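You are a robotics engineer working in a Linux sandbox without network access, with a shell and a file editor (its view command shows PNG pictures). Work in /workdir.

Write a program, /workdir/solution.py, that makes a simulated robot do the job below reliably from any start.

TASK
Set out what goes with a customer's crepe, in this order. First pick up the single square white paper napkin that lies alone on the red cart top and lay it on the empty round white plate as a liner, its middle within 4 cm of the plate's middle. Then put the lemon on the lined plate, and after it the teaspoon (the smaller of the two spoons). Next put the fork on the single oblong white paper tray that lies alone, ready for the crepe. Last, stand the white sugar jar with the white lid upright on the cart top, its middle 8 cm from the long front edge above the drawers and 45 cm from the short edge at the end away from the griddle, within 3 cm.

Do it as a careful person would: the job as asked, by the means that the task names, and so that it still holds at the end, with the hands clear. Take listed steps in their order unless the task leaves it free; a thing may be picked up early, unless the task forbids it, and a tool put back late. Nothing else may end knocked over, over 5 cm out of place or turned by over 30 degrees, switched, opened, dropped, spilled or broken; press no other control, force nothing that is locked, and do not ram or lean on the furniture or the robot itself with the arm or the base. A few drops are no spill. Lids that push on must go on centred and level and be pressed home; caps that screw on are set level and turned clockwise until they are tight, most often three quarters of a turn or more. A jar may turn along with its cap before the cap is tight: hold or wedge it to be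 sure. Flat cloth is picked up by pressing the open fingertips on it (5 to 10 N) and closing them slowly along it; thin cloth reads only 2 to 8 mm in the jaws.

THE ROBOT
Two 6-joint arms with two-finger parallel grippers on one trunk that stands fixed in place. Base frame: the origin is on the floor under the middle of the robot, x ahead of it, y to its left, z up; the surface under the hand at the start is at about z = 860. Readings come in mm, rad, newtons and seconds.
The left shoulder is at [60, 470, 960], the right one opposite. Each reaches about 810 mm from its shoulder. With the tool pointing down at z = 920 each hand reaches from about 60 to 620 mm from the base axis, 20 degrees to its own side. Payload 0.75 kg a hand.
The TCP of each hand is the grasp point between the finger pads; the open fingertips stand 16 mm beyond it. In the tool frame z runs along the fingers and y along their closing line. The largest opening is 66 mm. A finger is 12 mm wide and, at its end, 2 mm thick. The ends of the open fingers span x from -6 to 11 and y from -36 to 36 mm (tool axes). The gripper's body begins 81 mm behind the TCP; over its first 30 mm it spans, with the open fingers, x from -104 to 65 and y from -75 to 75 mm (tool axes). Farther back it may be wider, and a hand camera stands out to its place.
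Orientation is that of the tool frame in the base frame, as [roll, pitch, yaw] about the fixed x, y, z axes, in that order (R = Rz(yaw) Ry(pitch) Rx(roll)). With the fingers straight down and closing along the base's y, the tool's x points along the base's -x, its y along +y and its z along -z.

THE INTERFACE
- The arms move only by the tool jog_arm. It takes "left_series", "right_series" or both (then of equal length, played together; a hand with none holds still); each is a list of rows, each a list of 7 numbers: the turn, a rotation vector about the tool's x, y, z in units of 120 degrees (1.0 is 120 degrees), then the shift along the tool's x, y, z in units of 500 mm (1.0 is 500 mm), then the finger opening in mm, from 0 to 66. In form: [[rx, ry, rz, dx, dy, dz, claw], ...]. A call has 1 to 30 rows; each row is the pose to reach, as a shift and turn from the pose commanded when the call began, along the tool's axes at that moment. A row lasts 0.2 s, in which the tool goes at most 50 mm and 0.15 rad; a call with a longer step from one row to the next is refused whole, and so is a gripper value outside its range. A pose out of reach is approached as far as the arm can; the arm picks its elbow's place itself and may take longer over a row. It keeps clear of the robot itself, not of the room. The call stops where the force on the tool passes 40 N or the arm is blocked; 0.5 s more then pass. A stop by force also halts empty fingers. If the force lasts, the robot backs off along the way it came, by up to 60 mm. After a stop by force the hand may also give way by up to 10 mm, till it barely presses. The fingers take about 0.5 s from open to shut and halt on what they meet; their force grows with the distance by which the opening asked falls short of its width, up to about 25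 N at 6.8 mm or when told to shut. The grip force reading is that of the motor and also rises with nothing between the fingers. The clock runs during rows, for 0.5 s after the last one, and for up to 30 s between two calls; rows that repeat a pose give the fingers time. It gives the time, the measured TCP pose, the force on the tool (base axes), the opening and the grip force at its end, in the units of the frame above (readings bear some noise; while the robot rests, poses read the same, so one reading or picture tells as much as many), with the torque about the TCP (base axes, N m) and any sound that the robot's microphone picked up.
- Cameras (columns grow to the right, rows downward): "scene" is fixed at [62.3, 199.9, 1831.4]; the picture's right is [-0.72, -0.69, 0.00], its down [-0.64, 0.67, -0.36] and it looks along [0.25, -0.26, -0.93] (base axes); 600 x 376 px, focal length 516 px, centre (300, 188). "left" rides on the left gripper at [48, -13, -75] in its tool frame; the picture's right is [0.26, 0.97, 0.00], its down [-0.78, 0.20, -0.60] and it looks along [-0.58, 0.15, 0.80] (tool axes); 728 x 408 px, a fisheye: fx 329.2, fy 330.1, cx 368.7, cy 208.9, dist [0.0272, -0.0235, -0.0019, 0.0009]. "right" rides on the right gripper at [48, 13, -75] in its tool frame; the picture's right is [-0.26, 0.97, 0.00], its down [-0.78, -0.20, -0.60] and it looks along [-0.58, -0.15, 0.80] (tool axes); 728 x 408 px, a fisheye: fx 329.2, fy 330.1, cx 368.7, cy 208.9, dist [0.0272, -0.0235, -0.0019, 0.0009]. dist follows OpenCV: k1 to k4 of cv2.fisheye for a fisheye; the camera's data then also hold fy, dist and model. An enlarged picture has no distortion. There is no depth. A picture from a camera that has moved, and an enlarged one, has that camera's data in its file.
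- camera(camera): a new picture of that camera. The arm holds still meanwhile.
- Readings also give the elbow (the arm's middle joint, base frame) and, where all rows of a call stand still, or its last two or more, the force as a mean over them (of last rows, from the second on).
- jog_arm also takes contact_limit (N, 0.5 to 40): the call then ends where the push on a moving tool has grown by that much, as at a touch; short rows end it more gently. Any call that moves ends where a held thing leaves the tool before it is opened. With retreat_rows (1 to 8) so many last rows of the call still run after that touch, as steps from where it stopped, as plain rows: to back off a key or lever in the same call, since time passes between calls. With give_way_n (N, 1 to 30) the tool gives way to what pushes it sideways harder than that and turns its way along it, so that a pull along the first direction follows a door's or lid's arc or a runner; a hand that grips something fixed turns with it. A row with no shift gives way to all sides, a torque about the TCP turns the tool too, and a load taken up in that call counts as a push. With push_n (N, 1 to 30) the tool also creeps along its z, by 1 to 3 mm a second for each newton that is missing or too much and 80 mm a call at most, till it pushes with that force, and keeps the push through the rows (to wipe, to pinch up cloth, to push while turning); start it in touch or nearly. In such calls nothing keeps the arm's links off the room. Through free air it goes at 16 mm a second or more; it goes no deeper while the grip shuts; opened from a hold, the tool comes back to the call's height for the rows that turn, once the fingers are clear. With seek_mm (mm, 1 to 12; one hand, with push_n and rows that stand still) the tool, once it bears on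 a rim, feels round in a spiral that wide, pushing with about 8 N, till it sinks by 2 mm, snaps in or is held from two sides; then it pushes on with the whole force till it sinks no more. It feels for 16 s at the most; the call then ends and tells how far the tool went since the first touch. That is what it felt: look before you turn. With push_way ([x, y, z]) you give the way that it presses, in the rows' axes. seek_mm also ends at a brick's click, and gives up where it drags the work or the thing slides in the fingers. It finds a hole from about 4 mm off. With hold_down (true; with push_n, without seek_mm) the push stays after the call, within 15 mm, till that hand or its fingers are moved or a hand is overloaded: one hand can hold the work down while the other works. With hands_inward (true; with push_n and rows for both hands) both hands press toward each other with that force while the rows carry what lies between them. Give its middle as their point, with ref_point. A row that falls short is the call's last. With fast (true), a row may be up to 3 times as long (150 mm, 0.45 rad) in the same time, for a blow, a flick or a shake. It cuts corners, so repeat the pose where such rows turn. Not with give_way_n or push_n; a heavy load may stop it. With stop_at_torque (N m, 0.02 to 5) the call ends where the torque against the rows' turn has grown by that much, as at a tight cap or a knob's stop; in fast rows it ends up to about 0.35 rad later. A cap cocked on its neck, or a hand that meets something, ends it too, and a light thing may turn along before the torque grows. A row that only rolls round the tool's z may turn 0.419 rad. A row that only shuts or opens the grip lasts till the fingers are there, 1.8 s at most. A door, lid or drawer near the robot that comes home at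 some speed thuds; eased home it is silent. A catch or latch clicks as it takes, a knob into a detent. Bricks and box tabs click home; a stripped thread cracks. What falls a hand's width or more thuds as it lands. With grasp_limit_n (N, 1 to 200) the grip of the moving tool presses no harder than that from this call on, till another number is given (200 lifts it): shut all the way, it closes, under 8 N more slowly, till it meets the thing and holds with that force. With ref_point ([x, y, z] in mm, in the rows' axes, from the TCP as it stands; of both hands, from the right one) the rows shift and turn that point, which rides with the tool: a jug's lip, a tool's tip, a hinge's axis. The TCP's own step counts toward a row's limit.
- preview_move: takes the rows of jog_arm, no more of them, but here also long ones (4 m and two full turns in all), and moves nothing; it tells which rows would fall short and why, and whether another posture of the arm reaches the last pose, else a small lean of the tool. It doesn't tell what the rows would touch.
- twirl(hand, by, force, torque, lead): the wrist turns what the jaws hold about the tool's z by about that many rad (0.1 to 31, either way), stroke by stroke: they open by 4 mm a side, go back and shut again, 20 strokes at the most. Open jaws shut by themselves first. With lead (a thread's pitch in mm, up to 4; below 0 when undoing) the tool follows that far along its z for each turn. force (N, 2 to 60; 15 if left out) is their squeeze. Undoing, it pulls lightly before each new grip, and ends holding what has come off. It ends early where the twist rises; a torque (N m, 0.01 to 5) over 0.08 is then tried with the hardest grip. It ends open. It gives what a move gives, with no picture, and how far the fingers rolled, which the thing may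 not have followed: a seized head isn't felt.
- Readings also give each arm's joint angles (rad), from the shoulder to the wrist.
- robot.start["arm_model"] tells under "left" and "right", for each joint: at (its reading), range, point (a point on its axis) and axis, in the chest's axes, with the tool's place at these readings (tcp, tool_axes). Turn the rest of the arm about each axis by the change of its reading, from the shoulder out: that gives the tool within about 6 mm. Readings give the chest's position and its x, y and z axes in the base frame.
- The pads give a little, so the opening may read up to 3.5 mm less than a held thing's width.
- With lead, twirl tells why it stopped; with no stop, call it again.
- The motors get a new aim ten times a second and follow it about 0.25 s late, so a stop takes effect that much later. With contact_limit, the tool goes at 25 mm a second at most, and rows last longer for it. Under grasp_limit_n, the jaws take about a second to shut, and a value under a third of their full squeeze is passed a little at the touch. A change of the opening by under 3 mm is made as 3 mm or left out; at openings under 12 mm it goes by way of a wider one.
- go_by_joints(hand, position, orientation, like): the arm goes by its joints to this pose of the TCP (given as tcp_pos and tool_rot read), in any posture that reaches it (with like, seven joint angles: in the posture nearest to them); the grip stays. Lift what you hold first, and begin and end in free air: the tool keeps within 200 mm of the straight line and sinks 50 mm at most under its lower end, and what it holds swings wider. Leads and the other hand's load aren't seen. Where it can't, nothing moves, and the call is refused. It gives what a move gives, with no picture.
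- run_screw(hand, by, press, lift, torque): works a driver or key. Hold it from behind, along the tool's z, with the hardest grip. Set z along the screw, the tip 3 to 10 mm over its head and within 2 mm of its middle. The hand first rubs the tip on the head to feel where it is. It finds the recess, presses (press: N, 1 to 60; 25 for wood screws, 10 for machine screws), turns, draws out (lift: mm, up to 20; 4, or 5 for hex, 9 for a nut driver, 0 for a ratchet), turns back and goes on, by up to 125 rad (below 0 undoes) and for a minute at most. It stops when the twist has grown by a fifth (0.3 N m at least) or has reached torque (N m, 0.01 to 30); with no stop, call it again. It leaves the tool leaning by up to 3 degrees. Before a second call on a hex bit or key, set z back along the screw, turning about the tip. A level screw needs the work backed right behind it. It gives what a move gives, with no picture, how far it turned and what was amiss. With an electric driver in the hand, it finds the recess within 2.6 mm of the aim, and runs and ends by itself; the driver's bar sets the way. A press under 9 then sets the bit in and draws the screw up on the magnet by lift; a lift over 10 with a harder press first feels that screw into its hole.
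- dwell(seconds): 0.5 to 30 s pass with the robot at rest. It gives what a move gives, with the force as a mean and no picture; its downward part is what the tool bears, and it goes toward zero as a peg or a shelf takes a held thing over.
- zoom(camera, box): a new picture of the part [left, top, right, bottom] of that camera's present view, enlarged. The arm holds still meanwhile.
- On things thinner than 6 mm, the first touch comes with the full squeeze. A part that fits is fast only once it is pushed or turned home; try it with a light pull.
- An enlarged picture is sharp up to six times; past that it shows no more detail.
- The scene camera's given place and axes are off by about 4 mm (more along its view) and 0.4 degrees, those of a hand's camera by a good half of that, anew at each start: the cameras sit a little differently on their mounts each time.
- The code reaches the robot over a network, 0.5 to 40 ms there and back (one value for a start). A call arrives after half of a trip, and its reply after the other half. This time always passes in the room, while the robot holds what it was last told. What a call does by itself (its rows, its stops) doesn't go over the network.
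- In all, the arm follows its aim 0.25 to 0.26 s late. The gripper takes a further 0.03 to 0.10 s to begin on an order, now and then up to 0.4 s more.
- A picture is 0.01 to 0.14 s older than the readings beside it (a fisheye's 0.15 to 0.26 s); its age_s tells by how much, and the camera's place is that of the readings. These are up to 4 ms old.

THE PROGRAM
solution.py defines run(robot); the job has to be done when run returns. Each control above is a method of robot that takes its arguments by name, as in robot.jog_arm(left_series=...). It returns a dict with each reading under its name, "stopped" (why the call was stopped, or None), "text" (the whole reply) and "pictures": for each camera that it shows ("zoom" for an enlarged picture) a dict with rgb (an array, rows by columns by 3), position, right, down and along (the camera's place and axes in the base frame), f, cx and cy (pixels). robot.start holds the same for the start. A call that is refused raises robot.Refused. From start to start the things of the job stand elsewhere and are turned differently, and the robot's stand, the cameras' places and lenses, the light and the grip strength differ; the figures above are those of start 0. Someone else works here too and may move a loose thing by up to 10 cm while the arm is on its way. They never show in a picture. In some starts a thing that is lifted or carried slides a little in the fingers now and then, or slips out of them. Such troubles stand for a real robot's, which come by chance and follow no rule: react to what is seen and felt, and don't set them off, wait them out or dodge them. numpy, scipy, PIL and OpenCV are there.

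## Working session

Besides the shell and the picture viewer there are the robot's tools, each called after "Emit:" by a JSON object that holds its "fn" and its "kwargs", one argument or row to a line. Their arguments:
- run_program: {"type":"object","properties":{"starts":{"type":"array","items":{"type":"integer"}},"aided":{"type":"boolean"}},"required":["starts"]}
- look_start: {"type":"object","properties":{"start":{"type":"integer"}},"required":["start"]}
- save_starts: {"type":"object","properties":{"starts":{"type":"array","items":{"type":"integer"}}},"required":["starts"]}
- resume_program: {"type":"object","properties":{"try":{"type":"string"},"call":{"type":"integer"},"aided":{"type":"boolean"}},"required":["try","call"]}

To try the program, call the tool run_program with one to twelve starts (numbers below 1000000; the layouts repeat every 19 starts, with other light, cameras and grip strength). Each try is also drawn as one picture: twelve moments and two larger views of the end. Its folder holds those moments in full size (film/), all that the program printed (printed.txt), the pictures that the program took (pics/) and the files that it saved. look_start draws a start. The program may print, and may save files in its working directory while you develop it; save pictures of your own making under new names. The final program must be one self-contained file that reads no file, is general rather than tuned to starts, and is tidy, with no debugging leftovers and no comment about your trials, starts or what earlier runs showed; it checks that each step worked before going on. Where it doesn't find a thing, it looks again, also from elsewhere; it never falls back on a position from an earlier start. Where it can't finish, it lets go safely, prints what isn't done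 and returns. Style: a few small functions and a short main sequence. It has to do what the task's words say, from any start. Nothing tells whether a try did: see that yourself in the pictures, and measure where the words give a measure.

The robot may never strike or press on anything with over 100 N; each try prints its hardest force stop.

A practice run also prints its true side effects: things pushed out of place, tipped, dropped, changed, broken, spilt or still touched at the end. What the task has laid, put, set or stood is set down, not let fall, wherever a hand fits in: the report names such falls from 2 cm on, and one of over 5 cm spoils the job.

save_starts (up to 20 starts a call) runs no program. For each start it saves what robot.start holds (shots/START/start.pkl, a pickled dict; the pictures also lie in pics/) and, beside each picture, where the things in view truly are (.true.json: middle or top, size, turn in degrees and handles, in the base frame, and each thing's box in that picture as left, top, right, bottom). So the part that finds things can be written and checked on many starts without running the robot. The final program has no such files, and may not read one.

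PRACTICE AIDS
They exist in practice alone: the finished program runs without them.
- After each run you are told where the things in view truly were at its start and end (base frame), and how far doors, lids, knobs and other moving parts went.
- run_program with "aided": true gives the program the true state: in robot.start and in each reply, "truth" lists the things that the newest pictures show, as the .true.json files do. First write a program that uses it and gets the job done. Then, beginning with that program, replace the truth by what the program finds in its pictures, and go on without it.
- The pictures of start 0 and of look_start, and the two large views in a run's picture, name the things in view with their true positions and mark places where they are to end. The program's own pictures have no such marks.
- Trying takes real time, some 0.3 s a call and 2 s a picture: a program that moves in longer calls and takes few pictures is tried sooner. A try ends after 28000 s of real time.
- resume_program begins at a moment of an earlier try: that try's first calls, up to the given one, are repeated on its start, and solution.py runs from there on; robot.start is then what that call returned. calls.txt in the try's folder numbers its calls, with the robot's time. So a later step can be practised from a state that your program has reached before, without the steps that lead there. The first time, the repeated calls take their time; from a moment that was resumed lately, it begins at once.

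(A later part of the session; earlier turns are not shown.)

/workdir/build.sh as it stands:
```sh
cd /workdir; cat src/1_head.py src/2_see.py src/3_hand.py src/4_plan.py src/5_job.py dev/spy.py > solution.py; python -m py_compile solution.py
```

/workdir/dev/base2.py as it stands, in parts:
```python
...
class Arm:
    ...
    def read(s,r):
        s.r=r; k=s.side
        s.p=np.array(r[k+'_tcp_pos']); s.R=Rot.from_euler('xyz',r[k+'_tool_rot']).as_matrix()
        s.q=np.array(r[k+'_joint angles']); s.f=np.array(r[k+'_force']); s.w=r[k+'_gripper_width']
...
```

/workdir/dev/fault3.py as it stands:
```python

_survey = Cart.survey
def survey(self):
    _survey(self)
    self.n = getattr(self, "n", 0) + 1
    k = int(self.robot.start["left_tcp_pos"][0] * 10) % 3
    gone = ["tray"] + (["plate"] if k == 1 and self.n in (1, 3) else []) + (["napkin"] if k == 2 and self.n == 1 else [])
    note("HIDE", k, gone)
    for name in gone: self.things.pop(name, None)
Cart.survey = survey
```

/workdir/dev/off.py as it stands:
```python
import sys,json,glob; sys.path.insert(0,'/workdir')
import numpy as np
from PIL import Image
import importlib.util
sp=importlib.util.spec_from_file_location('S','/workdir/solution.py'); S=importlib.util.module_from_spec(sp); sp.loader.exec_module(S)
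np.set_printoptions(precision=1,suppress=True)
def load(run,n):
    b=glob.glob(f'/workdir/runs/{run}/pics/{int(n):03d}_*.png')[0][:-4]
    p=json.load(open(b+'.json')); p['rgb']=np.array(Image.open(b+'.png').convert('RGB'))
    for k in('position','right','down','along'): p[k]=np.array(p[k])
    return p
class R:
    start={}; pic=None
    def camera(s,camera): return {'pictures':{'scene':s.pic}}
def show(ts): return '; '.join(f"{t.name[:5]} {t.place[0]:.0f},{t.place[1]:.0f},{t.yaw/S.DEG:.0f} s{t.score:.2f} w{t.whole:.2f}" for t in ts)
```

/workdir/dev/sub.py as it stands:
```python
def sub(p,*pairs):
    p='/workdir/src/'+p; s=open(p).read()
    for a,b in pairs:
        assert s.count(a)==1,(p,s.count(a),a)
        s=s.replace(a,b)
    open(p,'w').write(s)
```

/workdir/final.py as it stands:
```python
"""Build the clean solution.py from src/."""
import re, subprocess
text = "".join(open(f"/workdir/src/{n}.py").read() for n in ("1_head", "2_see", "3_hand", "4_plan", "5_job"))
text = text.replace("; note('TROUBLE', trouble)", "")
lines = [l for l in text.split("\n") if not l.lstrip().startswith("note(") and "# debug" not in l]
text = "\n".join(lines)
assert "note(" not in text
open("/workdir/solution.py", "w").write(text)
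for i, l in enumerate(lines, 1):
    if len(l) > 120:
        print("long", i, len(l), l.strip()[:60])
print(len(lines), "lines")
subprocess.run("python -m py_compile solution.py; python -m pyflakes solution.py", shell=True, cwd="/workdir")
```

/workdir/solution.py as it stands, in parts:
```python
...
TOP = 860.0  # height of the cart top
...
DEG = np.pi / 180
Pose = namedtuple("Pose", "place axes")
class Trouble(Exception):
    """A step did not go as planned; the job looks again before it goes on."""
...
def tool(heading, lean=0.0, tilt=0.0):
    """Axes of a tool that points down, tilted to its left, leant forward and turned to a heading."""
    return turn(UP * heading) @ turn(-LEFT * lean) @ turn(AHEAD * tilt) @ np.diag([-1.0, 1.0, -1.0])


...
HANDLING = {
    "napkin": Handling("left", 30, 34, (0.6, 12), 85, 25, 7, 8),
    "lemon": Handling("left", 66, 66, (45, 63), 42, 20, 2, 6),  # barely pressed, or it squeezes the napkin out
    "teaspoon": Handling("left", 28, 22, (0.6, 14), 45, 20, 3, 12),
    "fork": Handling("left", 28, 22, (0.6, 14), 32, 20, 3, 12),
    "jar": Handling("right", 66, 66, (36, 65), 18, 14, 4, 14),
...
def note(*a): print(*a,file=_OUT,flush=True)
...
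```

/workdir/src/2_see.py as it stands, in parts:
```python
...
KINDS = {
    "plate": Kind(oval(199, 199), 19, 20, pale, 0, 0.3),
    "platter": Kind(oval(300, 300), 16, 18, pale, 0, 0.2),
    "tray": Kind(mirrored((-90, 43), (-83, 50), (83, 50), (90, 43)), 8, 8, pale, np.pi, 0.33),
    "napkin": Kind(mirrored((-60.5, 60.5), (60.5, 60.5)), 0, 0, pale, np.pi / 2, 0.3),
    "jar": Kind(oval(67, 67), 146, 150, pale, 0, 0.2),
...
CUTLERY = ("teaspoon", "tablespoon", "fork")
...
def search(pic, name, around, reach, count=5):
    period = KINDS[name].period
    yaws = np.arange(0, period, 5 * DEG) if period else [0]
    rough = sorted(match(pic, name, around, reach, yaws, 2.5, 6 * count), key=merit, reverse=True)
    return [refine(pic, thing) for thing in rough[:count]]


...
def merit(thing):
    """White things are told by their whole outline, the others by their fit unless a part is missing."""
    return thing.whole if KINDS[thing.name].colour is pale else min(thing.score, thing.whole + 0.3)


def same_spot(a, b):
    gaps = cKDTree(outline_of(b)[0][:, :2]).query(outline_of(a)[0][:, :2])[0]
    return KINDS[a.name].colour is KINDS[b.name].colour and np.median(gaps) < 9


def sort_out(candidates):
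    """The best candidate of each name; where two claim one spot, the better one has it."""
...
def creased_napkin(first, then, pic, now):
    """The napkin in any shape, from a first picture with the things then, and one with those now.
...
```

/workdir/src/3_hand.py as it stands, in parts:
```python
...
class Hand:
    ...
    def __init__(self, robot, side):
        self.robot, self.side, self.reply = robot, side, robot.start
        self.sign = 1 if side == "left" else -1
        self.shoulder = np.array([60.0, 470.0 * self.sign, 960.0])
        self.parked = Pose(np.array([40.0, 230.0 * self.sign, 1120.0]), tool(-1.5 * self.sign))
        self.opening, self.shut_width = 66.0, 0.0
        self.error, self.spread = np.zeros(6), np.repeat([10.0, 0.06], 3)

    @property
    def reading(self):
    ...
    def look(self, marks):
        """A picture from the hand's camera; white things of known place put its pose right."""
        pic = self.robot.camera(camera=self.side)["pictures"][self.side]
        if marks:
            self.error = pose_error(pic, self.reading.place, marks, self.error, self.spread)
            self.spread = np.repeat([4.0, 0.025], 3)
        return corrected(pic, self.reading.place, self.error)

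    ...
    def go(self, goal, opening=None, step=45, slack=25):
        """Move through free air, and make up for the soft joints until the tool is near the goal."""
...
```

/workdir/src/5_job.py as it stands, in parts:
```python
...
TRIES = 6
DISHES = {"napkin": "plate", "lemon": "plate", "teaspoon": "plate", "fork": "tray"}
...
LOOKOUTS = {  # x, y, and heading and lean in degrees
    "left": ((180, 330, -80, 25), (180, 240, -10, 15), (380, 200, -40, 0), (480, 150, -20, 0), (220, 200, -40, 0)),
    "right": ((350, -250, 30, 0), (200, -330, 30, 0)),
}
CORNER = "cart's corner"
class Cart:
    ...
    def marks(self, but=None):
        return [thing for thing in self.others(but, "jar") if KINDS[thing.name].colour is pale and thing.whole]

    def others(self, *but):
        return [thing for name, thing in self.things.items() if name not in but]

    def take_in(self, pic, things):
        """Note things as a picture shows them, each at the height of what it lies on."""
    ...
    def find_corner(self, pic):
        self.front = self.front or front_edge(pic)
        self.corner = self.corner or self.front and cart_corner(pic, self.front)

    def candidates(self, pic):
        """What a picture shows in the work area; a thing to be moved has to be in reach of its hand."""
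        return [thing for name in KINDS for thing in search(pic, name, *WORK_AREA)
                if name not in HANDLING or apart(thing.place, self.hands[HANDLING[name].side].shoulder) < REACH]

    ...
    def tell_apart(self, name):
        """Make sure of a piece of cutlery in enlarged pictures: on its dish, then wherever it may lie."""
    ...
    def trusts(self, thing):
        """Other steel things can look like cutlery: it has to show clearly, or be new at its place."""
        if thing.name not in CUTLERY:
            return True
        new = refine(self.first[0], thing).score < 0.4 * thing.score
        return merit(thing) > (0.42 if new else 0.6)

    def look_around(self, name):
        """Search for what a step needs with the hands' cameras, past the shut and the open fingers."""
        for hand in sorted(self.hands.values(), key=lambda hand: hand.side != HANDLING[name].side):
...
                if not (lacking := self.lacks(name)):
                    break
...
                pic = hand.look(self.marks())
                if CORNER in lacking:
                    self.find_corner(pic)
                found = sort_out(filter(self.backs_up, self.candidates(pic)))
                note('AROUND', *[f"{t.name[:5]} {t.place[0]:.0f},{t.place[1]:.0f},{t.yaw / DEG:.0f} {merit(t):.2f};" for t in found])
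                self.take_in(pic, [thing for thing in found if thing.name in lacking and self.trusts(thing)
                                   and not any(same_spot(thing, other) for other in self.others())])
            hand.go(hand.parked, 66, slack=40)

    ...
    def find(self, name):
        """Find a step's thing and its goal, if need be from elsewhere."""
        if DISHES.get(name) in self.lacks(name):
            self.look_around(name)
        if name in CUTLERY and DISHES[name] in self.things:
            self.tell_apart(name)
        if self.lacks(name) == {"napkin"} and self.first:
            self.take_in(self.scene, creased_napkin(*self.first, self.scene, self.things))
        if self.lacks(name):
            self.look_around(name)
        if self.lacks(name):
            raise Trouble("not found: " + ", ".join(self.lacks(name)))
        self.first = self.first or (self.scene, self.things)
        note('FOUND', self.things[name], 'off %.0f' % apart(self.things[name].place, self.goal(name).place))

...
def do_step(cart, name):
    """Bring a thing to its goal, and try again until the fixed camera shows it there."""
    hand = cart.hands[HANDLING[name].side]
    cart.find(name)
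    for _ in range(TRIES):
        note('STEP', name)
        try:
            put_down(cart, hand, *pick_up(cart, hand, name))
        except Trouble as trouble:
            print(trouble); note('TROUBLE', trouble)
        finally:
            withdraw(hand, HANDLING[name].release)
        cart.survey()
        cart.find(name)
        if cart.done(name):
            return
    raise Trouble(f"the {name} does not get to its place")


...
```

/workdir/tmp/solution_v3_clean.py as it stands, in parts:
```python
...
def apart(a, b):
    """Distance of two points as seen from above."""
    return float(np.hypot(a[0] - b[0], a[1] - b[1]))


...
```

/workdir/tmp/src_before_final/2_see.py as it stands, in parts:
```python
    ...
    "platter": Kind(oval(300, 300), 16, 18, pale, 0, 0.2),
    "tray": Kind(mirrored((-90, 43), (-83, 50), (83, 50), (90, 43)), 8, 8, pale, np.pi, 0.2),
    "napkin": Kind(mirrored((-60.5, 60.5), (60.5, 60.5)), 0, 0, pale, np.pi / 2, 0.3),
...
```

```bash
cd /workdir && python final.py >/dev/null 2>&1; ls shots/100; cat > dev/margin2.py <<'EOF'
import sys,pickle; sys.path.insert(0,'/workdir/dev')
from off import *
from multiprocessing import Pool
import os,cv2
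cv2.setNumThreads(1)
def one(d):
    p=pickle.load(open(d+'/start.pkl','rb'))['pictures']['scene']
    tr=json.load(open(glob.glob(d+'/**/*scene*.true.json',recursive=True)[0])); tr=tr if isinstance(tr,list) else tr['things']
    c=np.array([t for t in tr if t['name']=='paper tray'][0]['centre'])
    g=S.search(p,'tray',*S.WORK_AREA)
    T=[t for t in g if S.apart(t.place,c)<25]; F=[t for t in g if S.apart(t.place,c)>=25]
    f=max(F,key=S.merit)
    return (T[0].whole if T else -9),f.whole,d[15:],(f.place-c)[:2].round(),(T[0].score if T else -9),f.score
with Pool(2) as P: out=P.map(one,sorted(glob.glob('/workdir/shots/*')))
fm=lambda L:'; '.join('%.2f/%.2f %s %s s%.2f/%.2f'%x for x in L)
print(len(out)); print('low',fm(sorted(out,key=lambda x:x[0])[:8])); print('false',fm(sorted(out,key=lambda x:-x[1])[:8])); print('gap',fm(sorted(out,key=lambda x:x[0]-x[1])[:5]))
EOF
python dev/margin2.py
```

```text
pics
start.pkl
140
low -9.00/0.02 11 [ -5. 216.] s-9.00/0.23; -9.00/0.08 110 [ 44. -75.] s-9.00/0.33; -9.00/0.01 146 [164. 220.] s-9.00/0.25; -9.00/0.37 152 [246. 494.] s-9.00/0.54; -9.00/0.23 176 [246. 499.] s-9.00/0.42; -9.00/0.03 184 [449. 260.] s-9.00/0.27; -9.00/0.04 187 [546. 190.] s-9.00/0.22; -9.00/0.06 196 [26.  3.] s-9.00/0.24
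false -9.00/0.37 152 [246. 494.] s-9.00/0.54; 0.27/0.29 10 [231. 502.] s0.62/0.50; 0.21/0.29 181 [236. 500.] s0.61/0.50; -9.00/0.24 24 [240. 489.] s-9.00/0.44; -9.00/0.23 176 [246. 499.] s-9.00/0.42; 0.28/0.22 126 [435. 338.] s0.66/0.58; 0.03/0.20 190 [446. 175.] s0.48/0.39; 0.74/0.15 22 [224. 172.] s0.70/0.34
gap -9.00/0.37 152 [246. 494.] s-9.00/0.54; -9.00/0.24 24 [240. 489.] s-9.00/0.44; -9.00/0.23 176 [246. 499.] s-9.00/0.42; -9.00/0.08 110 [ 44. -75.] s-9.00/0.33; -9.00/0.06 196 [26.  3.] s-9.00/0.24
```

```bash
cd /workdir && python - <<'EOF'
import sys,re; sys.path.insert(0,'/workdir/dev')
from sub import sub
sub('2_see.py',('8, 8, pale, np.pi, 0.33)','8, 8, pale, np.pi, 0.2)'))
s=open('src/5_job.py').read()
a=s.index('    def look_around(self, name):'); b=s.index('        self.first = self.first or')
s=s[:a]+'''    def knows(self, name):
        return self.corner is not None if name == CORNER else name in self.things

    def like_guess(self, thing):
        return next((guess for guess in self.guesses
                     if guess.name == thing.name and apart(guess.place, thing.place) < 25), None)

    def seek(self, pic, name):
        """A hand's camera is believed where it leaves no doubt, or where the fixed one has a like guess."""
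        if name == CORNER:
            return self.find_corner(pic)
        found = sort_out(thing for thing in self.candidates(pic) if merit(thing) > 0.75 or self.like_guess(thing))
        note('AROUND', *[f"{t.name[:5]} {t.place[0]:.0f},{t.place[1]:.0f},{t.yaw / DEG:.0f} {merit(t):.2f};" for t in found])
        for thing in found:
            if thing.name == name and self.trusts(thing) and not any(same_spot(thing, o) for o in self.others()):
                exact = self.like_guess(thing) if KINDS[name].colour is pale else None
                self.take_in(pic, [exact or thing])

    def look_around(self, name, side):
        """Search for something with the hands' cameras, past the shut and the open fingers, unless it is known."""
        for hand in sorted(self.hands.values(), key=lambda hand: hand.side != side):
            if self.knows(name):
                return
            for opening, (x, y, heading, lean) in product((0, 66), LOOKOUTS[hand.side]):
                if not self.knows(name):
                    hand.go(Pose(np.array([x, y, TOP + 230]), tool(heading * DEG, lean * DEG)), opening, slack=15)
                    self.seek(hand.look(self.marks()), name)
            hand.go(hand.parked, 66, slack=40)
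        if not self.knows(name):
            raise Trouble(f"the {name} is not found")

    def find(self, name):
        """Find a step's goal and its thing, if need be from elsewhere."""
        self.look_around(DISHES.get(name, CORNER), HANDLING[name].side)
        if name in CUTLERY:
            self.tell_apart(name)
        if name == "napkin" and self.first and not self.knows(name):
            self.take_in(self.scene, creased_napkin(*self.first, self.scene, self.things))
        self.look_around(name, HANDLING[name].side)
'''+s[b:]
open('src/5_job.py','w').write(s)
sub('5_job.py',('''    for _ in range(TRIES):
        note('STEP', name)
''','''    for failures in range(TRIES):
        note('STEP', name)
        if failures > 1:  # the hand may be wrong about its own pose
            hand.forget_error()
'''))
sub('3_hand.py',('''        self.error, self.spread = np.zeros(6), np.repeat([10.0, 0.06], 3)

''','''        self.forget_error()

    def forget_error(self):
        self.error, self.spread = np.zeros(6), np.repeat([10.0, 0.06], 3)

'''))
EOF
python final.py 2>&1 | head -3; grep -n "lacks\|backs_up" solution.py; sh build.sh; cat dev/fault3.py >> solution.py
```

```text
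python3.13: No module named pyflakes
997 lines
```

Emit:
{"fn": "run_program", "kwargs": {
  "starts": [3006,3009,3002],
  "aided": true
}}

```text
start 3006: the program ran to its end; ended at 399 s after 194 calls; force stops 0; side effects: none; picture: runs/044_start3006/film.png
truly, at the start (base frame, mm): paper napkin middle [290.0, 330.0, 860.0], its own corners [[227.0, 388.0, 860.0], [232.0, 267.0, 860.0], [353.0, 272.0, 860.0], [348.0, 393.0, 860.0]], 100% lying open; side plate middle [480.0, 310.0, 870.0], turned -90.0 degrees; lemon middle [440.0, 50.0, 888.0], turned -85.0 degrees; teaspoon middle [538.0, 70.0, 867.0], turned -117.0 degrees; fork middle [370.0, 100.0, 871.0], turned -90.0 degrees; paper tray middle [270.0, 100.0, 864.0], turned 0.0 degrees; sugar jar middle [450.0, -50.0, 928.0], turned -90.0 degrees; cart front strip top [320.0, 590.0, 860.0], turned -90.0 degrees; sponge middle [520.0, -440.0, 876.0]; coin middle [620.0, -420.0, 861.0], turned -10.0 degrees; coin middle [660.0, -470.0, 861.0], turned -50.0 degrees; coin middle [700.0, -430.0, 861.0], turned -90.0 degrees; crepe middle [620.0, -200.0, 866.0], its own corners [[534.0, -114.0, 866.0], [533.0, -287.0, 866.0], [707.0, -287.0, 866.0], [695.0, -99.0, 866.0]], 100% lying open; crepe platter middle [620.0, -200.0, 869.0], turned -90.0 degrees; white sugar lid middle [450.0, -50.0, 994.0], turned -90.0 degrees; crepe griddle plug middle [510.0, 593.0, 978.0], turned -180.0 degrees
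truly, at the end (base frame, mm): paper napkin middle [477.0, 311.0, 871.0], its own corners [[428.0, 360.0, 868.0], [413.0, 273.0, 871.0], [526.0, 253.0, 866.0], [537.0, 354.0, 871.0]], 84% lying open; side plate middle [480.0, 310.0, 870.0], turned -90.0 degrees; lemon middle [488.0, 340.0, 895.0], turned -3.0 degrees; teaspoon middle [451.0, 275.0, 877.0], turned -51.0 degrees; fork middle [272.0, 97.0, 874.0], turned -89.0 degrees; paper tray middle [271.0, 102.0, 864.0], turned 1.0 degrees; sugar jar middle [273.0, -104.0, 928.0], turned -85.0 degrees; cart front strip top [320.0, 590.0, 860.0], turned -90.0 degrees; white sugar lid middle [273.0, -104.0, 994.0], turned -85.0 degrees
truly, parts that move: cart locker drawer slides from 0 (shut) to 475 (open) mm: 0 at the start, 0 to 0 on the way, 0 at the end
the teaspoon is not where it was

start 3009: the program ran to its end; ended at 336 s after 171 calls; force stops 0; side effects: none; picture: runs/044_start3009/film.png
truly, at the start (base frame, mm): paper napkin middle [290.0, 280.0, 860.0], its own corners [[227.0, 338.0, 860.0], [232.0, 217.0, 860.0], [353.0, 222.0, 860.0], [348.0, 343.0, 860.0]], 100% lying open; side plate middle [480.0, 260.0, 870.0], turned -90.0 degrees; lemon middle [450.0, 50.0, 888.0], turned -90.0 degrees; teaspoon middle [552.0, 34.0, 867.0], turned -83.0 degrees; fork middle [370.0, 50.0, 871.0], turned -90.0 degrees; paper tray middle [270.0, 50.0, 864.0], turned 0.0 degrees; sugar jar middle [450.0, -100.0, 928.0], turned -90.0 degrees; cart front strip top [320.0, 540.0, 860.0], turned -90.0 degrees; white sugar lid middle [450.0, -100.0, 994.0], turned -90.0 degrees; steel ladle tray middle [715.0, 297.0, 868.0], turned -89.0 degrees; crepe middle [620.0, -250.0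, 866.0], its own corners [[534.0, -164.0, 866.0], [533.0, -337.0, 866.0], [707.0, -337.0, 866.0], [695.0, -149.0, 866.0]], 100% lying open; crepe platter middle [620.0, -250.0, 869.0], turned -90.0 degrees; oil dish middle [680.0, 540.0, 875.0], turned -90.0 degrees
truly, at the end (base frame, mm): paper napkin middle [480.0, 268.0, 870.0], its own corners [[421.0, 316.0, 874.0], [424.0, 219.0, 869.0], [540.0, 215.0, 871.0], [529.0, 316.0, 871.0]], 88% lying open; side plate middle [480.0, 260.0, 870.0], turned -90.0 degrees; lemon middle [481.0, 287.0, 895.0], turned -1.0 degrees; teaspoon middle [493.0, 218.0, 877.0], turned 17.0 degrees; fork middle [270.0, 47.0, 874.0], turned -88.0 degrees; paper tray middle [270.0, 50.0, 864.0], turned 0.0 degrees; sugar jar middle [285.0, -154.0, 928.0], turned -91.0 degrees; cart front strip top [320.0, 540.0, 860.0], turned -90.0 degrees; white sugar lid middle [285.0, -154.0, 994.0], turned -91.0 degrees
truly, parts that move: top cart chest drawer slides from 0 (shut) to 475 (open) mm: 0 at the start, 0 to 0 on the way, 0 at the end; cart locker drawer slides from 0 (shut) to 475 (open) mm: 0 at the start, 0 to 0 on the way, 0 at the end

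start 3002: the program ran to its end; ended at 314 s after 167 calls; force stops 0; side effects: none; picture: runs/044_start3002/film.png
truly, at the start (base frame, mm): paper napkin middle [290.0, 230.0, 860.0], its own corners [[227.0, 288.0, 860.0], [232.0, 167.0, 860.0], [353.0, 172.0, 860.0], [348.0, 293.0, 860.0]], 100% lying open; side plate middle [480.0, 210.0, 870.0], turned -90.0 degrees; lemon middle [432.0, -5.0, 888.0], turned -95.0 degrees; teaspoon middle [554.0, 20.0, 867.0], turned -67.0 degrees; fork middle [370.0, 0.0, 871.0], turned -90.0 degrees; paper tray middle [270.0, 0.0, 864.0], turned 0.0 degrees; sugar jar middle [450.0, -150.0, 928.0], turned -90.0 degrees; cart front strip top [320.0, 490.0, 860.0], turned -90.0 degrees; white sugar lid middle [450.0, -150.0, 994.0], turned -90.0 degrees
truly, at the end (base frame, mm): paper napkin middle [468.0, 208.0, 870.0], its own corners [[410.0, 256.0, 874.0], [421.0, 158.0, 872.0], [531.0, 163.0, 866.0], [515.0, 260.0, 866.0]], 82% lying open; side plate middle [480.0, 210.0, 870.0], turned -90.0 degrees; lemon middle [483.0, 240.0, 895.0], turned -5.0 degrees; teaspoon middle [478.0, 169.0, 877.0], turned -6.0 degrees; fork middle [271.0, 2.0, 874.0], turned -89.0 degrees; paper tray middle [270.0, 1.0, 864.0], turned 0.0 degrees; sugar jar middle [282.0, -196.0, 928.0], turned -91.0 degrees; cart front strip top [320.0, 490.0, 860.0], turned -90.0 degrees; white sugar lid middle [282.0, -196.0, 994.0], turned -91.0 degrees
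truly, parts that move: top cart chest drawer slides from 0 (shut) to 475 (open) mm: 0 at the start, 0 to 0 on the way, 0 at the end; cart locker drawer slides from 0 (shut) to 475 (open) mm: 0 at the start, 0 to 0 on the way, 0 at the end
```

```bash
cd /workdir && python final.py >/dev/null 2>&1; for d in runs/044*; do echo $d; grep -h -E "^HIDE|^AROUND|^STEP|TROUBLE" $d/trace.txt | sed -E 's/(platt|table|jar|lemon|teasp) [^;]*;//g; s/  +/ /g' | cut -c1-120 | uniq | tr '\n' '|' | sed "s/HIDE . \['tray'\]|//g"; echo; awk '/^STEP jar/{on=1} on' $d/trace.txt | grep -E "err" | cut -c1-140; done
```

```text
runs/044_start3002
HIDE 2 ['tray', 'napkin']|AROUND plate 482,210,0 0.93; napki 292,231,1 0.85;|STEP napkin|STEP lemon|STEP teaspoon|AROUND plate 482,210,0 1.00; |AROUND tray 274,1,91 0.88; |STEP fork|AROUND plate 482,210,0 0.95;|AROUND tray 275,1,91 0.68; |STEP jar|
   high err [0.7 3.8 3.7] [ 0.5 -0.2 -0.3]
   closer jar [ 450.6 -149.7 1006. ] [-1.9 -0.7  0. ] 0 0.86 0.56 err [1.2 3.1 3.1] [ 0.7 -0.2 -0.4]
   closer jar [ 451.6 -149.4 1006. ] [0.9 0.3 0. ] 0 1.02 0.56 err [1.8 3.3 2.9] [ 0.7 -0.1 -1.2]
   closer jar [ 451.1 -149.5 1006. ] [-0.5 -0.2  0. ] 0 1.09 0.56 err [2.  3.1 2.4] [ 0.9  0.1 -1.4]
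   over err [1.9 2.8 2.9] [ 0.7  0.1 -1.5]
runs/044_start3006
HIDE 1 ['tray', 'plate']|AROUND |AROUND napki 290,340,2 0.94; |AROUND fork 360,116,271 0.58;|AROUND |AROUND|AROUND plate 478,319,0 0.81; |STEP napkin|STEP lemon|HIDE 1 ['tray', 'plate']|AROUND plate 488,335,0 0.33; |STEP teaspoon|TROUBLE the teaspoon is not where it was|STEP teaspoon|AROUND plate 480,320,0 1.00; fork 750,286,90 0.46;|AROUND tray 280,106,93 0.79; |STEP fork|AROUND plate 480,320,0 1.00; fork 444,294,311 0.40;|AROUND tray 278,109,93 0.78; fork 275,110,272 0.44;|STEP jar|
   high err [ 2.7  5.2 -1.3] [-3.1 -0.8  6.4]
   closer jar [ 457.9  -42.7 1006. ] [6.4 1.3 0. ] 0 0.45 0.77 err [2.3 5.6 1.5] [-0.3 -1.7  6.7]
   closer jar [ 459.3  -42.4 1006. ] [1.5 0.3 0. ] 0 0.61 0.77 err [1.9 5.7 1.9] [-0.3 -1.9  7. ]
   closer jar [ 460.3  -42.3 1006. ] [1.  0.2 0. ] 0 0.66 0.77 err [1.8 5.7 2. ] [-0.4 -2.2  7.2]
   over err [2.1 6.1 5. ] [ 1.3 -3.5  7.1]
runs/044_start3009
HIDE 2 ['tray', 'napkin']|AROUND plate 488,261,0 1.00; |AROUND tray 288,56,91 0.75; napki 308,286,2 0.54; |STEP napkin|STEP lemon|STEP teaspoon|AROUND plate 488,261,0 1.00; fork 662,224,273 0.45;|AROUND tray 290,56,92 0.77; |STEP fork|AROUND plate 488,261,0 1.00; fork 662,225,273 0.46;|AROUND tray 289,56,92 0.73;|STEP jar|
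   high err [ 7.7 -1.7  2.4] [-1.   2.8 -1.1]
   closer jar [ 456.   -99.3 1006. ] [-1.5 -0.3  0. ] 0 0.96 0.39 err [ 6.6 -1.3  3.8] [-0.2  3.1  0.1]
   closer jar [ 455.   -99.5 1006. ] [-1.  -0.2  0. ] 0 0.76 0.39 err [ 6.6 -1.2  4.2] [-0.   3.1  0. ]
   closer jar [ 455.   -99.5 1006. ] [0. 0. 0.] 0 0.94 0.39 err [ 6.7 -1.1  4.7] [-0.1  3.3 -0. ]
   over err [ 6.9 -1.2  5.5] [ 0.2  3.2 -0.3]
```

```bash
cd /workdir && python final.py 2>&1 | grep -v pyflakes; cp solution.py tmp/solution_v4_clean.py; grep -c -E "note\(|_Spy|debug" solution.py
```

```text
997 lines
0
```

Emit:
{"fn": "run_program", "kwargs": {
  "starts": [4000,4001,4002,4003,4004,4005,4006,4007,4008,4009,4010,4011]
}}

```text
start 4000: the program ran to its end; ended at 270 s after 164 calls; force stops 0; side effects: none; picture: runs/045_start4000/film.png
truly, at the start (base frame, mm): paper napkin middle [290.0, 230.0, 860.0], its own corners [[227.0, 288.0, 860.0], [232.0, 167.0, 860.0], [353.0, 172.0, 860.0], [348.0, 293.0, 860.0]], 100% lying open; side plate middle [480.0, 210.0, 870.0], turned -90.0 degrees; lemon middle [443.0, -58.0, 888.0], turned 165.0 degrees; teaspoon middle [608.0, -5.0, 867.0], turned -30.0 degrees; fork middle [370.0, 0.0, 871.0], turned -90.0 degrees; paper tray middle [270.0, 0.0, 864.0], turned 0.0 degrees; sugar jar middle [450.0, -150.0, 928.0], turned -90.0 degrees; cart front strip top [320.0, 490.0, 860.0], turned -90.0 degrees; white sugar lid middle [450.0, -150.0, 994.0], turned -90.0 degrees; crepe griddle plug middle [510.0, 493.0, 978.0], turned -180.0 degrees; crepe middle [620.0, -300.0, 866.0], its own corners [[534.0, -214.0, 866.0], [533.0, -387.0, 866.0], [707.0, -387.0, 866.0], [695.0, -199.0, 866.0]], 100% lying open
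truly, at the end (base frame, mm): paper napkin middle [482.0, 205.0, 870.0], its own corners [[422.0, 255.0, 871.0], [425.0, 152.0, 873.0], [544.0, 158.0, 873.0], [535.0, 251.0, 866.0]], 86% lying open; side plate middle [480.0, 210.0, 870.0], turned -90.0 degrees; lemon middle [485.0, 236.0, 895.0], turned -176.0 degrees; teaspoon middle [489.0, 170.0, 877.0], turned 8.0 degrees; fork middle [270.0, -4.0, 874.0], turned -89.0 degrees; paper tray middle [270.0, 0.0, 864.0], turned 0.0 degrees; sugar jar middle [278.0, -202.0, 928.0], turned -91.0 degrees; cart front strip top [320.0, 490.0, 860.0], turned -90.0 degrees; white sugar lid middle [278.0, -202.0, 994.0], turned -91.0 degrees
the teaspoon is not where it was

start 4001: the program ran to its end; ended at 244 s after 145 calls; force stops 0; side effects: none; picture: runs/045_start4001/film.png
truly, at the start (base frame, mm): paper napkin middle [290.0, 280.0, 860.0], its own corners [[227.0, 338.0, 860.0], [232.0, 217.0, 860.0], [353.0, 222.0, 860.0], [348.0, 343.0, 860.0]], 100% lying open; side plate middle [480.0, 260.0, 870.0], turned -90.0 degrees; lemon middle [441.0, 38.0, 888.0], turned -115.0 degrees; teaspoon middle [553.0, 77.0, 867.0], turned 117.0 degrees; fork middle [370.0, 50.0, 871.0], turned -90.0 degrees; paper tray middle [270.0, 50.0, 864.0], turned 0.0 degrees; sugar jar middle [450.0, -100.0, 928.0], turned -90.0 degrees; cart front strip top [320.0, 540.0, 860.0], turned -90.0 degrees; white sugar lid middle [450.0, -100.0, 994.0], turned -90.0 degrees; crepe griddle plug middle [510.0, 543.0, 978.0], turned 180.0 degrees; crepe middle [620.0, -250.0, 866.0], its own corners [[534.0, -164.0, 866.0], [533.0, -337.0, 866.0], [707.0, -337.0, 866.0], [695.0, -149.0, 866.0]],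 100% lying open; crepe platter middle [620.0, -250.0, 869.0], turned -90.0 degrees; steel ladle tray middle [715.0, 297.0, 868.0], turned -89.0 degrees
truly, at the end (base frame, mm): paper napkin middle [475.0, 263.0, 871.0], its own corners [[416.0, 308.0, 873.0], [417.0, 221.0, 871.0], [531.0, 214.0, 866.0], [531.0, 311.0, 866.0]], 81% lying open; side plate middle [480.0, 260.0, 870.0], turned -90.0 degrees; lemon middle [483.0, 286.0, 895.0], turned -178.0 degrees; teaspoon middle [473.0, 223.0, 876.0], turned 176.0 degrees; fork middle [268.0, 48.0, 874.0], turned -89.0 degrees; paper tray middle [270.0, 50.0, 864.0], turned 0.0 degrees; sugar jar middle [283.0, -145.0, 928.0], turned -92.0 degrees; cart front strip top [320.0, 540.0, 860.0], turned -90.0 degrees; white sugar lid middle [283.0, -145.0, 994.0], turned -92.0 degrees

start 4002: the program ran to its end; ended at 236 s after 148 calls; force stops 0; side effects: none; picture: runs/045_start4002/film.png
truly, at the start (base frame, mm): paper napkin middle [290.0, 280.0, 860.0], its own corners [[227.0, 338.0, 860.0], [232.0, 217.0, 860.0], [353.0, 222.0, 860.0], [348.0, 343.0, 860.0]], 100% lying open; side plate middle [480.0, 260.0, 870.0], turned -90.0 degrees; lemon middle [439.0, 86.0, 888.0], turned 4.0 degrees; teaspoon middle [560.0, 88.0, 867.0], turned -37.0 degrees; fork middle [370.0, 50.0, 871.0], turned -90.0 degrees; paper tray middle [270.0, 50.0, 864.0], turned 0.0 degrees; sugar jar middle [450.0, -100.0, 928.0], turned -90.0 degrees; cart front strip top [320.0, 540.0, 860.0], turned -90.0 degrees; white sugar lid middle [450.0, -100.0, 994.0], turned -90.0 degrees; crepe griddle plug middle [510.0, 543.0, 978.0], turned 180.0 degrees; cart locker drawer middle [451.0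, -178.0, 737.0], slid to 0.0 (shut 0.0, open 475.0); crepe middle [620.0, -250.0, 866.0], its own corners [[534.0, -164.0, 866.0], [533.0, -337.0, 866.0], [707.0, -337.0, 866.0], [695.0, -149.0, 866.0]], 100% lying open; crepe platter middle [620.0, -250.0, 869.0], turned -90.0 degrees
truly, at the end (base frame, mm): paper napkin middle [480.0, 260.0, 871.0], its own corners [[423.0, 309.0, 871.0], [425.0, 218.0, 866.0], [536.0, 214.0, 866.0], [536.0, 299.0, 866.0]], 81% lying open; side plate middle [480.0, 260.0, 870.0], turned -90.0 degrees; lemon middle [477.0, 289.0, 895.0], turned 3.0 degrees; teaspoon middle [476.0, 219.0, 877.0], turned -6.0 degrees; fork middle [270.0, 51.0, 874.0], turned -89.0 degrees; paper tray middle [271.0, 52.0, 864.0], turned 1.0 degrees; sugar jar middle [278.0, -149.0, 928.0], turned -90.0 degrees; cart front strip top [320.0, 540.0, 860.0], turned -90.0 degrees; white sugar lid middle [278.0, -149.0, 994.0], turned -90.0 degrees
truly, parts that move: cart locker drawer slides from 0 (shut) to 475 (open) mm: 0 at the start, 0 to 0 on the way, 0 at the end; top cart chest drawer slides from 0 (shut) to 475 (open) mm: 0 at the start, 0 to 0 on the way, 0 at the end; second cart chest drawer slides from 0 (shut) to 475 (open) mm: 0 at the start, 0 to 0 on the way, 0 at the end

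start 4003: the program ran to its end; ended at 255 s after 149 calls; force stops 0; side effects: none; picture: runs/045_start4003/film.png
truly, at the start (base frame, mm): paper napkin middle [290.0, 280.0, 860.0], its own corners [[227.0, 338.0, 860.0], [232.0, 217.0, 860.0], [353.0, 222.0, 860.0], [348.0, 343.0, 860.0]], 100% lying open; side plate middle [480.0, 260.0, 870.0], turned -90.0 degrees; lemon middle [434.0, 4.0, 888.0], turned 79.0 degrees; teaspoon middle [565.0, 77.0, 867.0], turned 112.0 degrees; fork middle [370.0, 50.0, 871.0], turned -90.0 degrees; paper tray middle [270.0, 50.0, 864.0], turned 0.0 degrees; sugar jar middle [450.0, -100.0, 928.0], turned -90.0 degrees; cart front strip top [320.0, 540.0, 860.0], turned -90.0 degrees; white sugar lid middle [450.0, -100.0, 994.0], turned -90.0 degrees; steel ladle tray middle [715.0, 297.0, 868.0], turned -89.0 degrees; oil dish middle [680.0, 540.0, 875.0], turned -90.0 degrees; crepe griddle cord middle [511.0, 694.0, 875.0]; crepe middle [620.0, -250.0, 866.0], its own corners [[534.0, -164.0, 866.0], [533.0, -337.0, 866.0], [707.0, -337.0, 866.0], [695.0, -149.0, 866.0]], 100% lying open; crepe platter middle [620.0, -250.0, 869.0], turned -90.0 degrees
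truly, at the end (base frame, mm): paper napkin middle [483.0, 254.0, 871.0], its own corners [[426.0, 306.0, 869.0], [424.0, 210.0, 871.0], [542.0, 207.0, 875.0], [544.0, 297.0, 878.0]], 80% lying open; side plate middle [480.0, 260.0, 870.0], turned -90.0 degrees; lemon middle [486.0, 295.0, 895.0], turned -180.0 degrees; teaspoon middle [488.0, 215.0, 877.0], turned -177.0 degrees; fork middle [269.0, 45.0, 874.0], turned -88.0 degrees; paper tray middle [270.0, 50.0, 864.0], turned 0.0 degrees; sugar jar middle [284.0, -152.0, 928.0], turned -90.0 degrees; cart front strip top [320.0, 540.0, 860.0], turned -90.0 degrees; white sugar lid middle [284.0, -152.0, 994.0], turned -90.0 degrees

start 4004: the program ran to its end; ended at 253 s after 154 calls; force stops 1, the hardest at 40 N; side effects: none; picture: runs/045_start4004/film.png
truly, at the start (base frame, mm): paper napkin middle [340.0, 330.0, 860.0], its own corners [[278.0, 388.0, 860.0], [282.0, 267.0, 860.0], [403.0, 272.0, 860.0], [398.0, 392.0, 860.0]], 100% lying open; side plate middle [530.0, 310.0, 870.0], turned -90.0 degrees; lemon middle [489.0, 60.0, 888.0], turned 177.0 degrees; teaspoon middle [586.0, 137.0, 867.0], turned 15.0 degrees; fork middle [420.0, 100.0, 871.0], turned -90.0 degrees; paper tray middle [320.0, 100.0, 864.0], turned 0.0 degrees; sugar jar middle [500.0, -50.0, 928.0], turned -90.0 degrees; cart front strip top [370.0, 590.0, 860.0], turned -90.0 degrees; white sugar lid middle [500.0, -50.0, 994.0], turned -90.0 degrees
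truly, at the end (base frame, mm): paper napkin middle [528.0, 313.0, 870.0], its own corners [[471.0, 354.0, 871.0], [473.0, 264.0, 866.0], [589.0, 267.0, 871.0], [586.0, 360.0, 871.0]], 80% lying open; side plate middle [530.0, 310.0, 870.0], turned -90.0 degrees; lemon middle [539.0, 336.0, 895.0], turned 177.0 degrees; teaspoon middle [535.0, 277.0, 875.0], turned 5.0 degrees; fork middle [321.0, 100.0, 874.0], turned -89.0 degrees; paper tray middle [320.0, 101.0, 864.0], turned 0.0 degrees; sugar jar middle [330.0, -105.0, 928.0], turned -90.0 degrees; cart front strip top [370.0, 590.0, 860.0], turned -90.0 degrees; white sugar lid middle [330.0, -105.0, 994.0], turned -90.0 degrees

start 4005: the program ran to its end; ended at 246 s after 147 calls; force stops 0; side effects: none; picture: runs/045_start4005/film.png
truly, at the start (base frame, mm): paper napkin middle [290.0, 230.0, 860.0], its own corners [[227.0, 288.0, 860.0], [232.0, 167.0, 860.0], [353.0, 172.0, 860.0], [348.0, 293.0, 860.0]], 100% lying open; side plate middle [480.0, 210.0, 870.0], turned -90.0 degrees; lemon middle [448.0, -37.0, 888.0], turned -176.0 degrees; teaspoon middle [575.0, 7.0, 867.0], turned -42.0 degrees; fork middle [370.0, 0.0, 871.0], turned -90.0 degrees; paper tray middle [270.0, 0.0, 864.0], turned 0.0 degrees; sugar jar middle [450.0, -150.0, 928.0], turned -90.0 degrees; cart front strip top [320.0, 490.0, 860.0], turned -90.0 degrees; white sugar lid middle [450.0, -150.0, 994.0], turned -90.0 degrees; crepe griddle plug middle [510.0, 493.0, 978.0], turned 180.0 degrees; steel ladle tray middle [715.0, 247.0, 868.0], turned -89.0 degrees
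truly, at the end (base frame, mm): paper napkin middle [480.0, 206.0, 870.0], its own corners [[425.0, 257.0, 866.0], [427.0, 161.0, 870.0], [539.0, 153.0, 873.0], [536.0, 252.0, 867.0]], 87% lying open; side plate middle [480.0, 210.0, 870.0], turned -90.0 degrees; lemon middle [483.0, 237.0, 895.0], turned -175.0 degrees; teaspoon middle [486.0, 175.0, 876.0], turned 12.0 degrees; fork middle [271.0, 2.0, 874.0], turned -89.0 degrees; paper tray middle [270.0, 0.0, 864.0], turned 0.0 degrees; sugar jar middle [278.0, -201.0, 928.0], turned -91.0 degrees; cart front strip top [320.0, 490.0, 860.0], turned -90.0 degrees; white sugar lid middle [278.0, -201.0, 994.0], turned -91.0 degrees

start 4006: the program ran to its end; ended at 272 s after 164 calls; force stops 0; side effects: none; picture: runs/045_start4006/film.png
truly, at the start (base frame, mm): paper napkin middle [290.0, 280.0, 860.0], its own corners [[227.0, 338.0, 860.0], [232.0, 217.0, 860.0], [353.0, 222.0, 860.0], [348.0, 343.0, 860.0]], 100% lying open; side plate middle [480.0, 260.0, 870.0], turned -90.0 degrees; lemon middle [447.0, 47.0, 888.0], turned 132.0 degrees; teaspoon middle [664.0, 69.0, 867.0], turned -3.0 degrees; fork middle [370.0, 50.0, 871.0], turned -90.0 degrees; paper tray middle [270.0, 50.0, 864.0], turned 0.0 degrees; sugar jar middle [450.0, -100.0, 928.0], turned -90.0 degrees; cart front strip top [320.0, 540.0, 860.0], turned -90.0 degrees; white sugar lid middle [450.0, -100.0, 994.0], turned -90.0 degrees; crepe griddle plug middle [510.0, 543.0, 978.0], turned 180.0 degrees; crepe middle [620.0, -250.0, 866.0], its own corners [[534.0, -164.0, 866.0], [533.0, -337.0, 866.0], [707.0, -337.0, 866.0], [695.0, -149.0, 866.0]], 100% lying open
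truly, at the end (base frame, mm): paper napkin middle [480.0, 256.0, 869.0], its own corners [[427.0, 310.0, 866.0], [421.0, 211.0, 872.0], [535.0, 202.0, 872.0], [545.0, 296.0, 871.0]], 84% lying open; side plate middle [480.0, 260.0, 870.0], turned -90.0 degrees; lemon middle [488.0, 290.0, 895.0], turned -177.0 degrees; teaspoon middle [493.0, 237.0, 874.0], turned 22.0 degrees; fork middle [271.0, 49.0, 874.0], turned -89.0 degrees; paper tray middle [270.0, 50.0, 864.0], turned 0.0 degrees; sugar jar middle [280.0, -148.0, 928.0], turned -88.0 degrees; cart front strip top [320.0, 540.0, 860.0], turned -90.0 degrees; white sugar lid middle [280.0, -148.0, 994.0], turned -88.0 degrees
the teaspoon is not where it was

start 4007: the program ran to its end; ended at 244 s after 153 calls; force stops 0; side effects: none; picture: runs/045_start4007/film.png
truly, at the start (base frame, mm): paper napkin middle [340.0, 330.0, 860.0], its own corners [[278.0, 388.0, 860.0], [282.0, 267.0, 860.0], [403.0, 272.0, 860.0], [398.0, 392.0, 860.0]], 100% lying open; side plate middle [530.0, 310.0, 870.0], turned -90.0 degrees; lemon middle [500.0, 85.0, 888.0], turned 159.0 degrees; teaspoon middle [649.0, 110.0, 867.0], turned 176.0 degrees; fork middle [420.0, 100.0, 871.0], turned -90.0 degrees; paper tray middle [320.0, 100.0, 864.0], turned 0.0 degrees; sugar jar middle [500.0, -50.0, 928.0], turned -90.0 degrees; cart front strip top [370.0, 590.0, 860.0], turned -90.0 degrees; white sugar lid middle [500.0, -50.0, 994.0], turned -90.0 degrees; crepe griddle plug middle [560.0, 593.0, 978.0], turned 180.0 degrees
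truly, at the end (base frame, mm): paper napkin middle [530.0, 310.0, 870.0], its own corners [[480.0, 363.0, 866.0], [474.0, 260.0, 873.0], [587.0, 265.0, 866.0], [593.0, 352.0, 872.0]], 83% lying open; side plate middle [530.0, 310.0, 870.0], turned -90.0 degrees; lemon middle [537.0, 340.0, 895.0], turned -179.0 degrees; teaspoon middle [543.0, 275.0, 875.0], turned -165.0 degrees; fork middle [318.0, 99.0, 874.0], turned -88.0 degrees; paper tray middle [320.0, 101.0, 864.0], turned 0.0 degrees; sugar jar middle [330.0, -94.0, 928.0], turned -91.0 degrees; cart front strip top [370.0, 590.0, 860.0], turned -90.0 degrees; white sugar lid middle [330.0, -94.0, 994.0], turned -91.0 degrees

start 4008: the program ran to its end; ended at 235 s after 144 calls; force stops 0; side effects: none; picture: runs/045_start4008/film.png
truly, at the start (base frame, mm): paper napkin middle [290.0, 330.0, 860.0], its own corners [[227.0, 388.0, 860.0], [232.0, 267.0, 860.0], [353.0, 272.0, 860.0], [348.0, 393.0, 860.0]], 100% lying open; side plate middle [480.0, 310.0, 870.0], turned -90.0 degrees; lemon middle [448.0, 133.0, 888.0], turned 39.0 degrees; teaspoon middle [584.0, 73.0, 867.0], turned 170.0 degrees; fork middle [370.0, 100.0, 871.0], turned -90.0 degrees; paper tray middle [270.0, 100.0, 864.0], turned 0.0 degrees; sugar jar middle [450.0, -50.0, 928.0], turned -90.0 degrees; cart front strip top [320.0, 590.0, 860.0], turned -90.0 degrees; sponge middle [520.0, -440.0, 876.0]; coin middle [620.0, -420.0, 861.0], turned -10.0 degrees; coin middle [660.0, -470.0, 861.0], turned -50.0 degrees; coin middle [700.0, -430.0, 861.0], turned -90.0 degrees; white sugar lid middle [450.0, -50.0, 994.0], turned -90.0 degrees; crepe middle [620.0, -200.0, 866.0], its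 own corners [[534.0, -114.0, 866.0], [533.0, -287.0, 866.0], [707.0, -287.0, 866.0], [695.0, -99.0, 866.0]], 100% lying open; crepe platter middle [620.0, -200.0, 869.0], turned -90.0 degrees; crepe griddle plug middle [510.0, 593.0, 978.0], turned -180.0 degrees
truly, at the end (base frame, mm): paper napkin middle [478.0, 314.0, 870.0], its own corners [[423.0, 356.0, 866.0], [424.0, 264.0, 866.0], [541.0, 266.0, 871.0], [529.0, 371.0, 872.0]], 87% lying open; side plate middle [480.0, 310.0, 870.0], turned -90.0 degrees; lemon middle [480.0, 336.0, 895.0], turned -2.0 degrees; teaspoon middle [487.0, 269.0, 877.0], turned -172.0 degrees; fork middle [269.0, 97.0, 874.0], turned -89.0 degrees; paper tray middle [270.0, 100.0, 864.0], turned 0.0 degrees; sugar jar middle [277.0, -98.0, 928.0], turned -90.0 degrees; cart front strip top [320.0, 590.0, 860.0], turned -90.0 degrees; white sugar lid middle [277.0, -98.0, 994.0], turned -90.0 degrees

start 4009: the program ran to its end; ended at 346 s after 207 calls; force stops 0; side effects: none; picture: runs/045_start4009/film.png
truly, at the start (base frame, mm): paper napkin middle [290.0, 230.0, 860.0], its own corners [[227.0, 288.0, 860.0], [232.0, 167.0, 860.0], [353.0, 172.0, 860.0], [348.0, 293.0, 860.0]], 100% lying open; side plate middle [480.0, 210.0, 870.0], turned -90.0 degrees; lemon middle [432.0, -5.0, 888.0], turned -95.0 degrees; teaspoon middle [554.0, 20.0, 867.0], turned -67.0 degrees; fork middle [370.0, 0.0, 871.0], turned -90.0 degrees; paper tray middle [270.0, 0.0, 864.0], turned 0.0 degrees; sugar jar middle [450.0, -150.0, 928.0], turned -90.0 degrees; cart front strip top [320.0, 490.0, 860.0], turned -90.0 degrees; white sugar lid middle [450.0, -150.0, 994.0], turned -90.0 degrees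; crepe griddle plug middle [510.0, 493.0, 978.0], turned 180.0 degrees
truly, at the end (base frame, mm): paper napkin middle [483.0, 213.0, 871.0], its own corners [[424.0, 262.0, 871.0], [424.0, 165.0, 868.0], [543.0, 168.0, 872.0], [535.0, 253.0, 876.0]], 81% lying open; side plate middle [480.0, 210.0, 870.0], turned -90.0 degrees; lemon middle [479.0, 240.0, 895.0], turned -6.0 degrees; teaspoon middle [484.0, 174.0, 876.0], turned 14.0 degrees; fork middle [271.0, -2.0, 874.0], turned -89.0 degrees; paper tray middle [270.0, 0.0, 864.0], turned 0.0 degrees; sugar jar middle [295.0, -188.0, 928.0], turned -91.0 degrees; cart front strip top [320.0, 490.0, 860.0], turned -90.0 degrees; white sugar lid middle [295.0, -188.0, 994.0], turned -91.0 degrees
the fork is not where it was
the left hand was stopped: stopped in row 6 (left hand): the held thing left the tool; the commanded pose is now the measured one
the left hand was stopped: stopped in row 3 (left hand): the held thing left the tool; the commanded pose is now the measured one

start 4010: the program ran to its end; ended at 243 s after 149 calls; force stops 0; side effects: none; picture: runs/045_start4010/film.png
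truly, at the start (base frame, mm): paper napkin middle [290.0, 280.0, 860.0], its own corners [[227.0, 338.0, 860.0], [232.0, 217.0, 860.0], [353.0, 222.0, 860.0], [348.0, 343.0, 860.0]], 100% lying open; side plate middle [480.0, 260.0, 870.0], turned -90.0 degrees; lemon middle [448.0, 78.0, 888.0], turned 45.0 degrees; teaspoon middle [584.0, 43.0, 867.0], turned 164.0 degrees; fork middle [370.0, 50.0, 871.0], turned -90.0 degrees; paper tray middle [270.0, 50.0, 864.0], turned 0.0 degrees; sugar jar middle [450.0, -100.0, 928.0], turned -90.0 degrees; cart front strip top [320.0, 540.0, 860.0], turned -90.0 degrees; white sugar lid middle [450.0, -100.0, 994.0], turned -90.0 degrees; crepe griddle plug middle [510.0, 543.0, 978.0], turned -180.0 degrees; steel ladle tray middle [715.0, 297.0, 868.0], turned -89.0 degrees
truly, at the end (base frame, mm): paper napkin middle [479.0, 267.0, 872.0], its own corners [[432.0, 314.0, 866.0], [419.0, 219.0, 866.0], [534.0, 214.0, 866.0], [536.0, 309.0, 878.0]], 85% lying open; side plate middle [480.0, 260.0, 870.0], turned -90.0 degrees; lemon middle [476.0, 289.0, 895.0], turned 4.0 degrees; teaspoon middle [488.0, 223.0, 876.0], turned -167.0 degrees; fork middle [271.0, 47.0, 874.0], turned -88.0 degrees; paper tray middle [270.0, 50.0, 864.0], turned 0.0 degrees; sugar jar middle [279.0, -147.0, 928.0], turned -89.0 degrees; cart front strip top [320.0, 540.0, 860.0], turned -90.0 degrees; white sugar lid middle [279.0, -147.0, 994.0], turned -89.0 degrees

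start 4011: the program ran to its end; ended at 242 s after 145 calls; force stops 0; side effects: none; picture: runs/045_start4011/film.png
truly, at the start (base frame, mm): paper napkin middle [290.0, 280.0, 860.0], its own corners [[227.0, 338.0, 860.0], [232.0, 217.0, 860.0], [353.0, 222.0, 860.0], [348.0, 343.0, 860.0]], 100% lying open; side plate middle [480.0, 260.0, 870.0], turned -90.0 degrees; lemon middle [439.0, 98.0, 888.0], turned -102.0 degrees; teaspoon middle [558.0, 70.0, 867.0], turned 138.0 degrees; fork middle [370.0, 50.0, 871.0], turned -90.0 degrees; paper tray middle [270.0, 50.0, 864.0], turned 0.0 degrees; sugar jar middle [450.0, -100.0, 928.0], turned -90.0 degrees; cart front strip top [320.0, 540.0, 860.0], turned -90.0 degrees; white sugar lid middle [450.0, -100.0, 994.0], turned -90.0 degrees; crepe griddle plug middle [510.0, 543.0, 978.0], turned -180.0 degrees; steel ladle tray middle [715.0, 297.0, 868.0], turned -89.0 degrees; crepe middle [620.0, -250.0, 866.0], its own corners [[534.0, -164.0, 866.0], [533.0, -337.0, 866.0], [707.0, -337.0, 866.0], [695.0, -149.0, 866.0]], 100% lying open; crepe platter middle [620.0, -250.0, 869.0], turned -90.0 degrees
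truly, at the end (base frame, mm): paper napkin middle [480.0, 263.0, 870.0], its own corners [[431.0, 312.0, 868.0], [421.0, 215.0, 871.0], [540.0, 213.0, 871.0], [534.0, 309.0, 866.0]], 86% lying open; side plate middle [480.0, 260.0, 870.0], turned -90.0 degrees; lemon middle [486.0, 286.0, 895.0], turned -173.0 degrees; teaspoon middle [479.0, 225.0, 875.0], turned 175.0 degrees; fork middle [269.0, 46.0, 874.0], turned -89.0 degrees; paper tray middle [270.0, 50.0, 864.0], turned 0.0 degrees; sugar jar middle [288.0, -144.0, 928.0], turned -90.0 degrees; cart front strip top [320.0, 540.0, 860.0], turned -90.0 degrees; white sugar lid middle [288.0, -144.0, 994.0], turned -90.0 degrees
```

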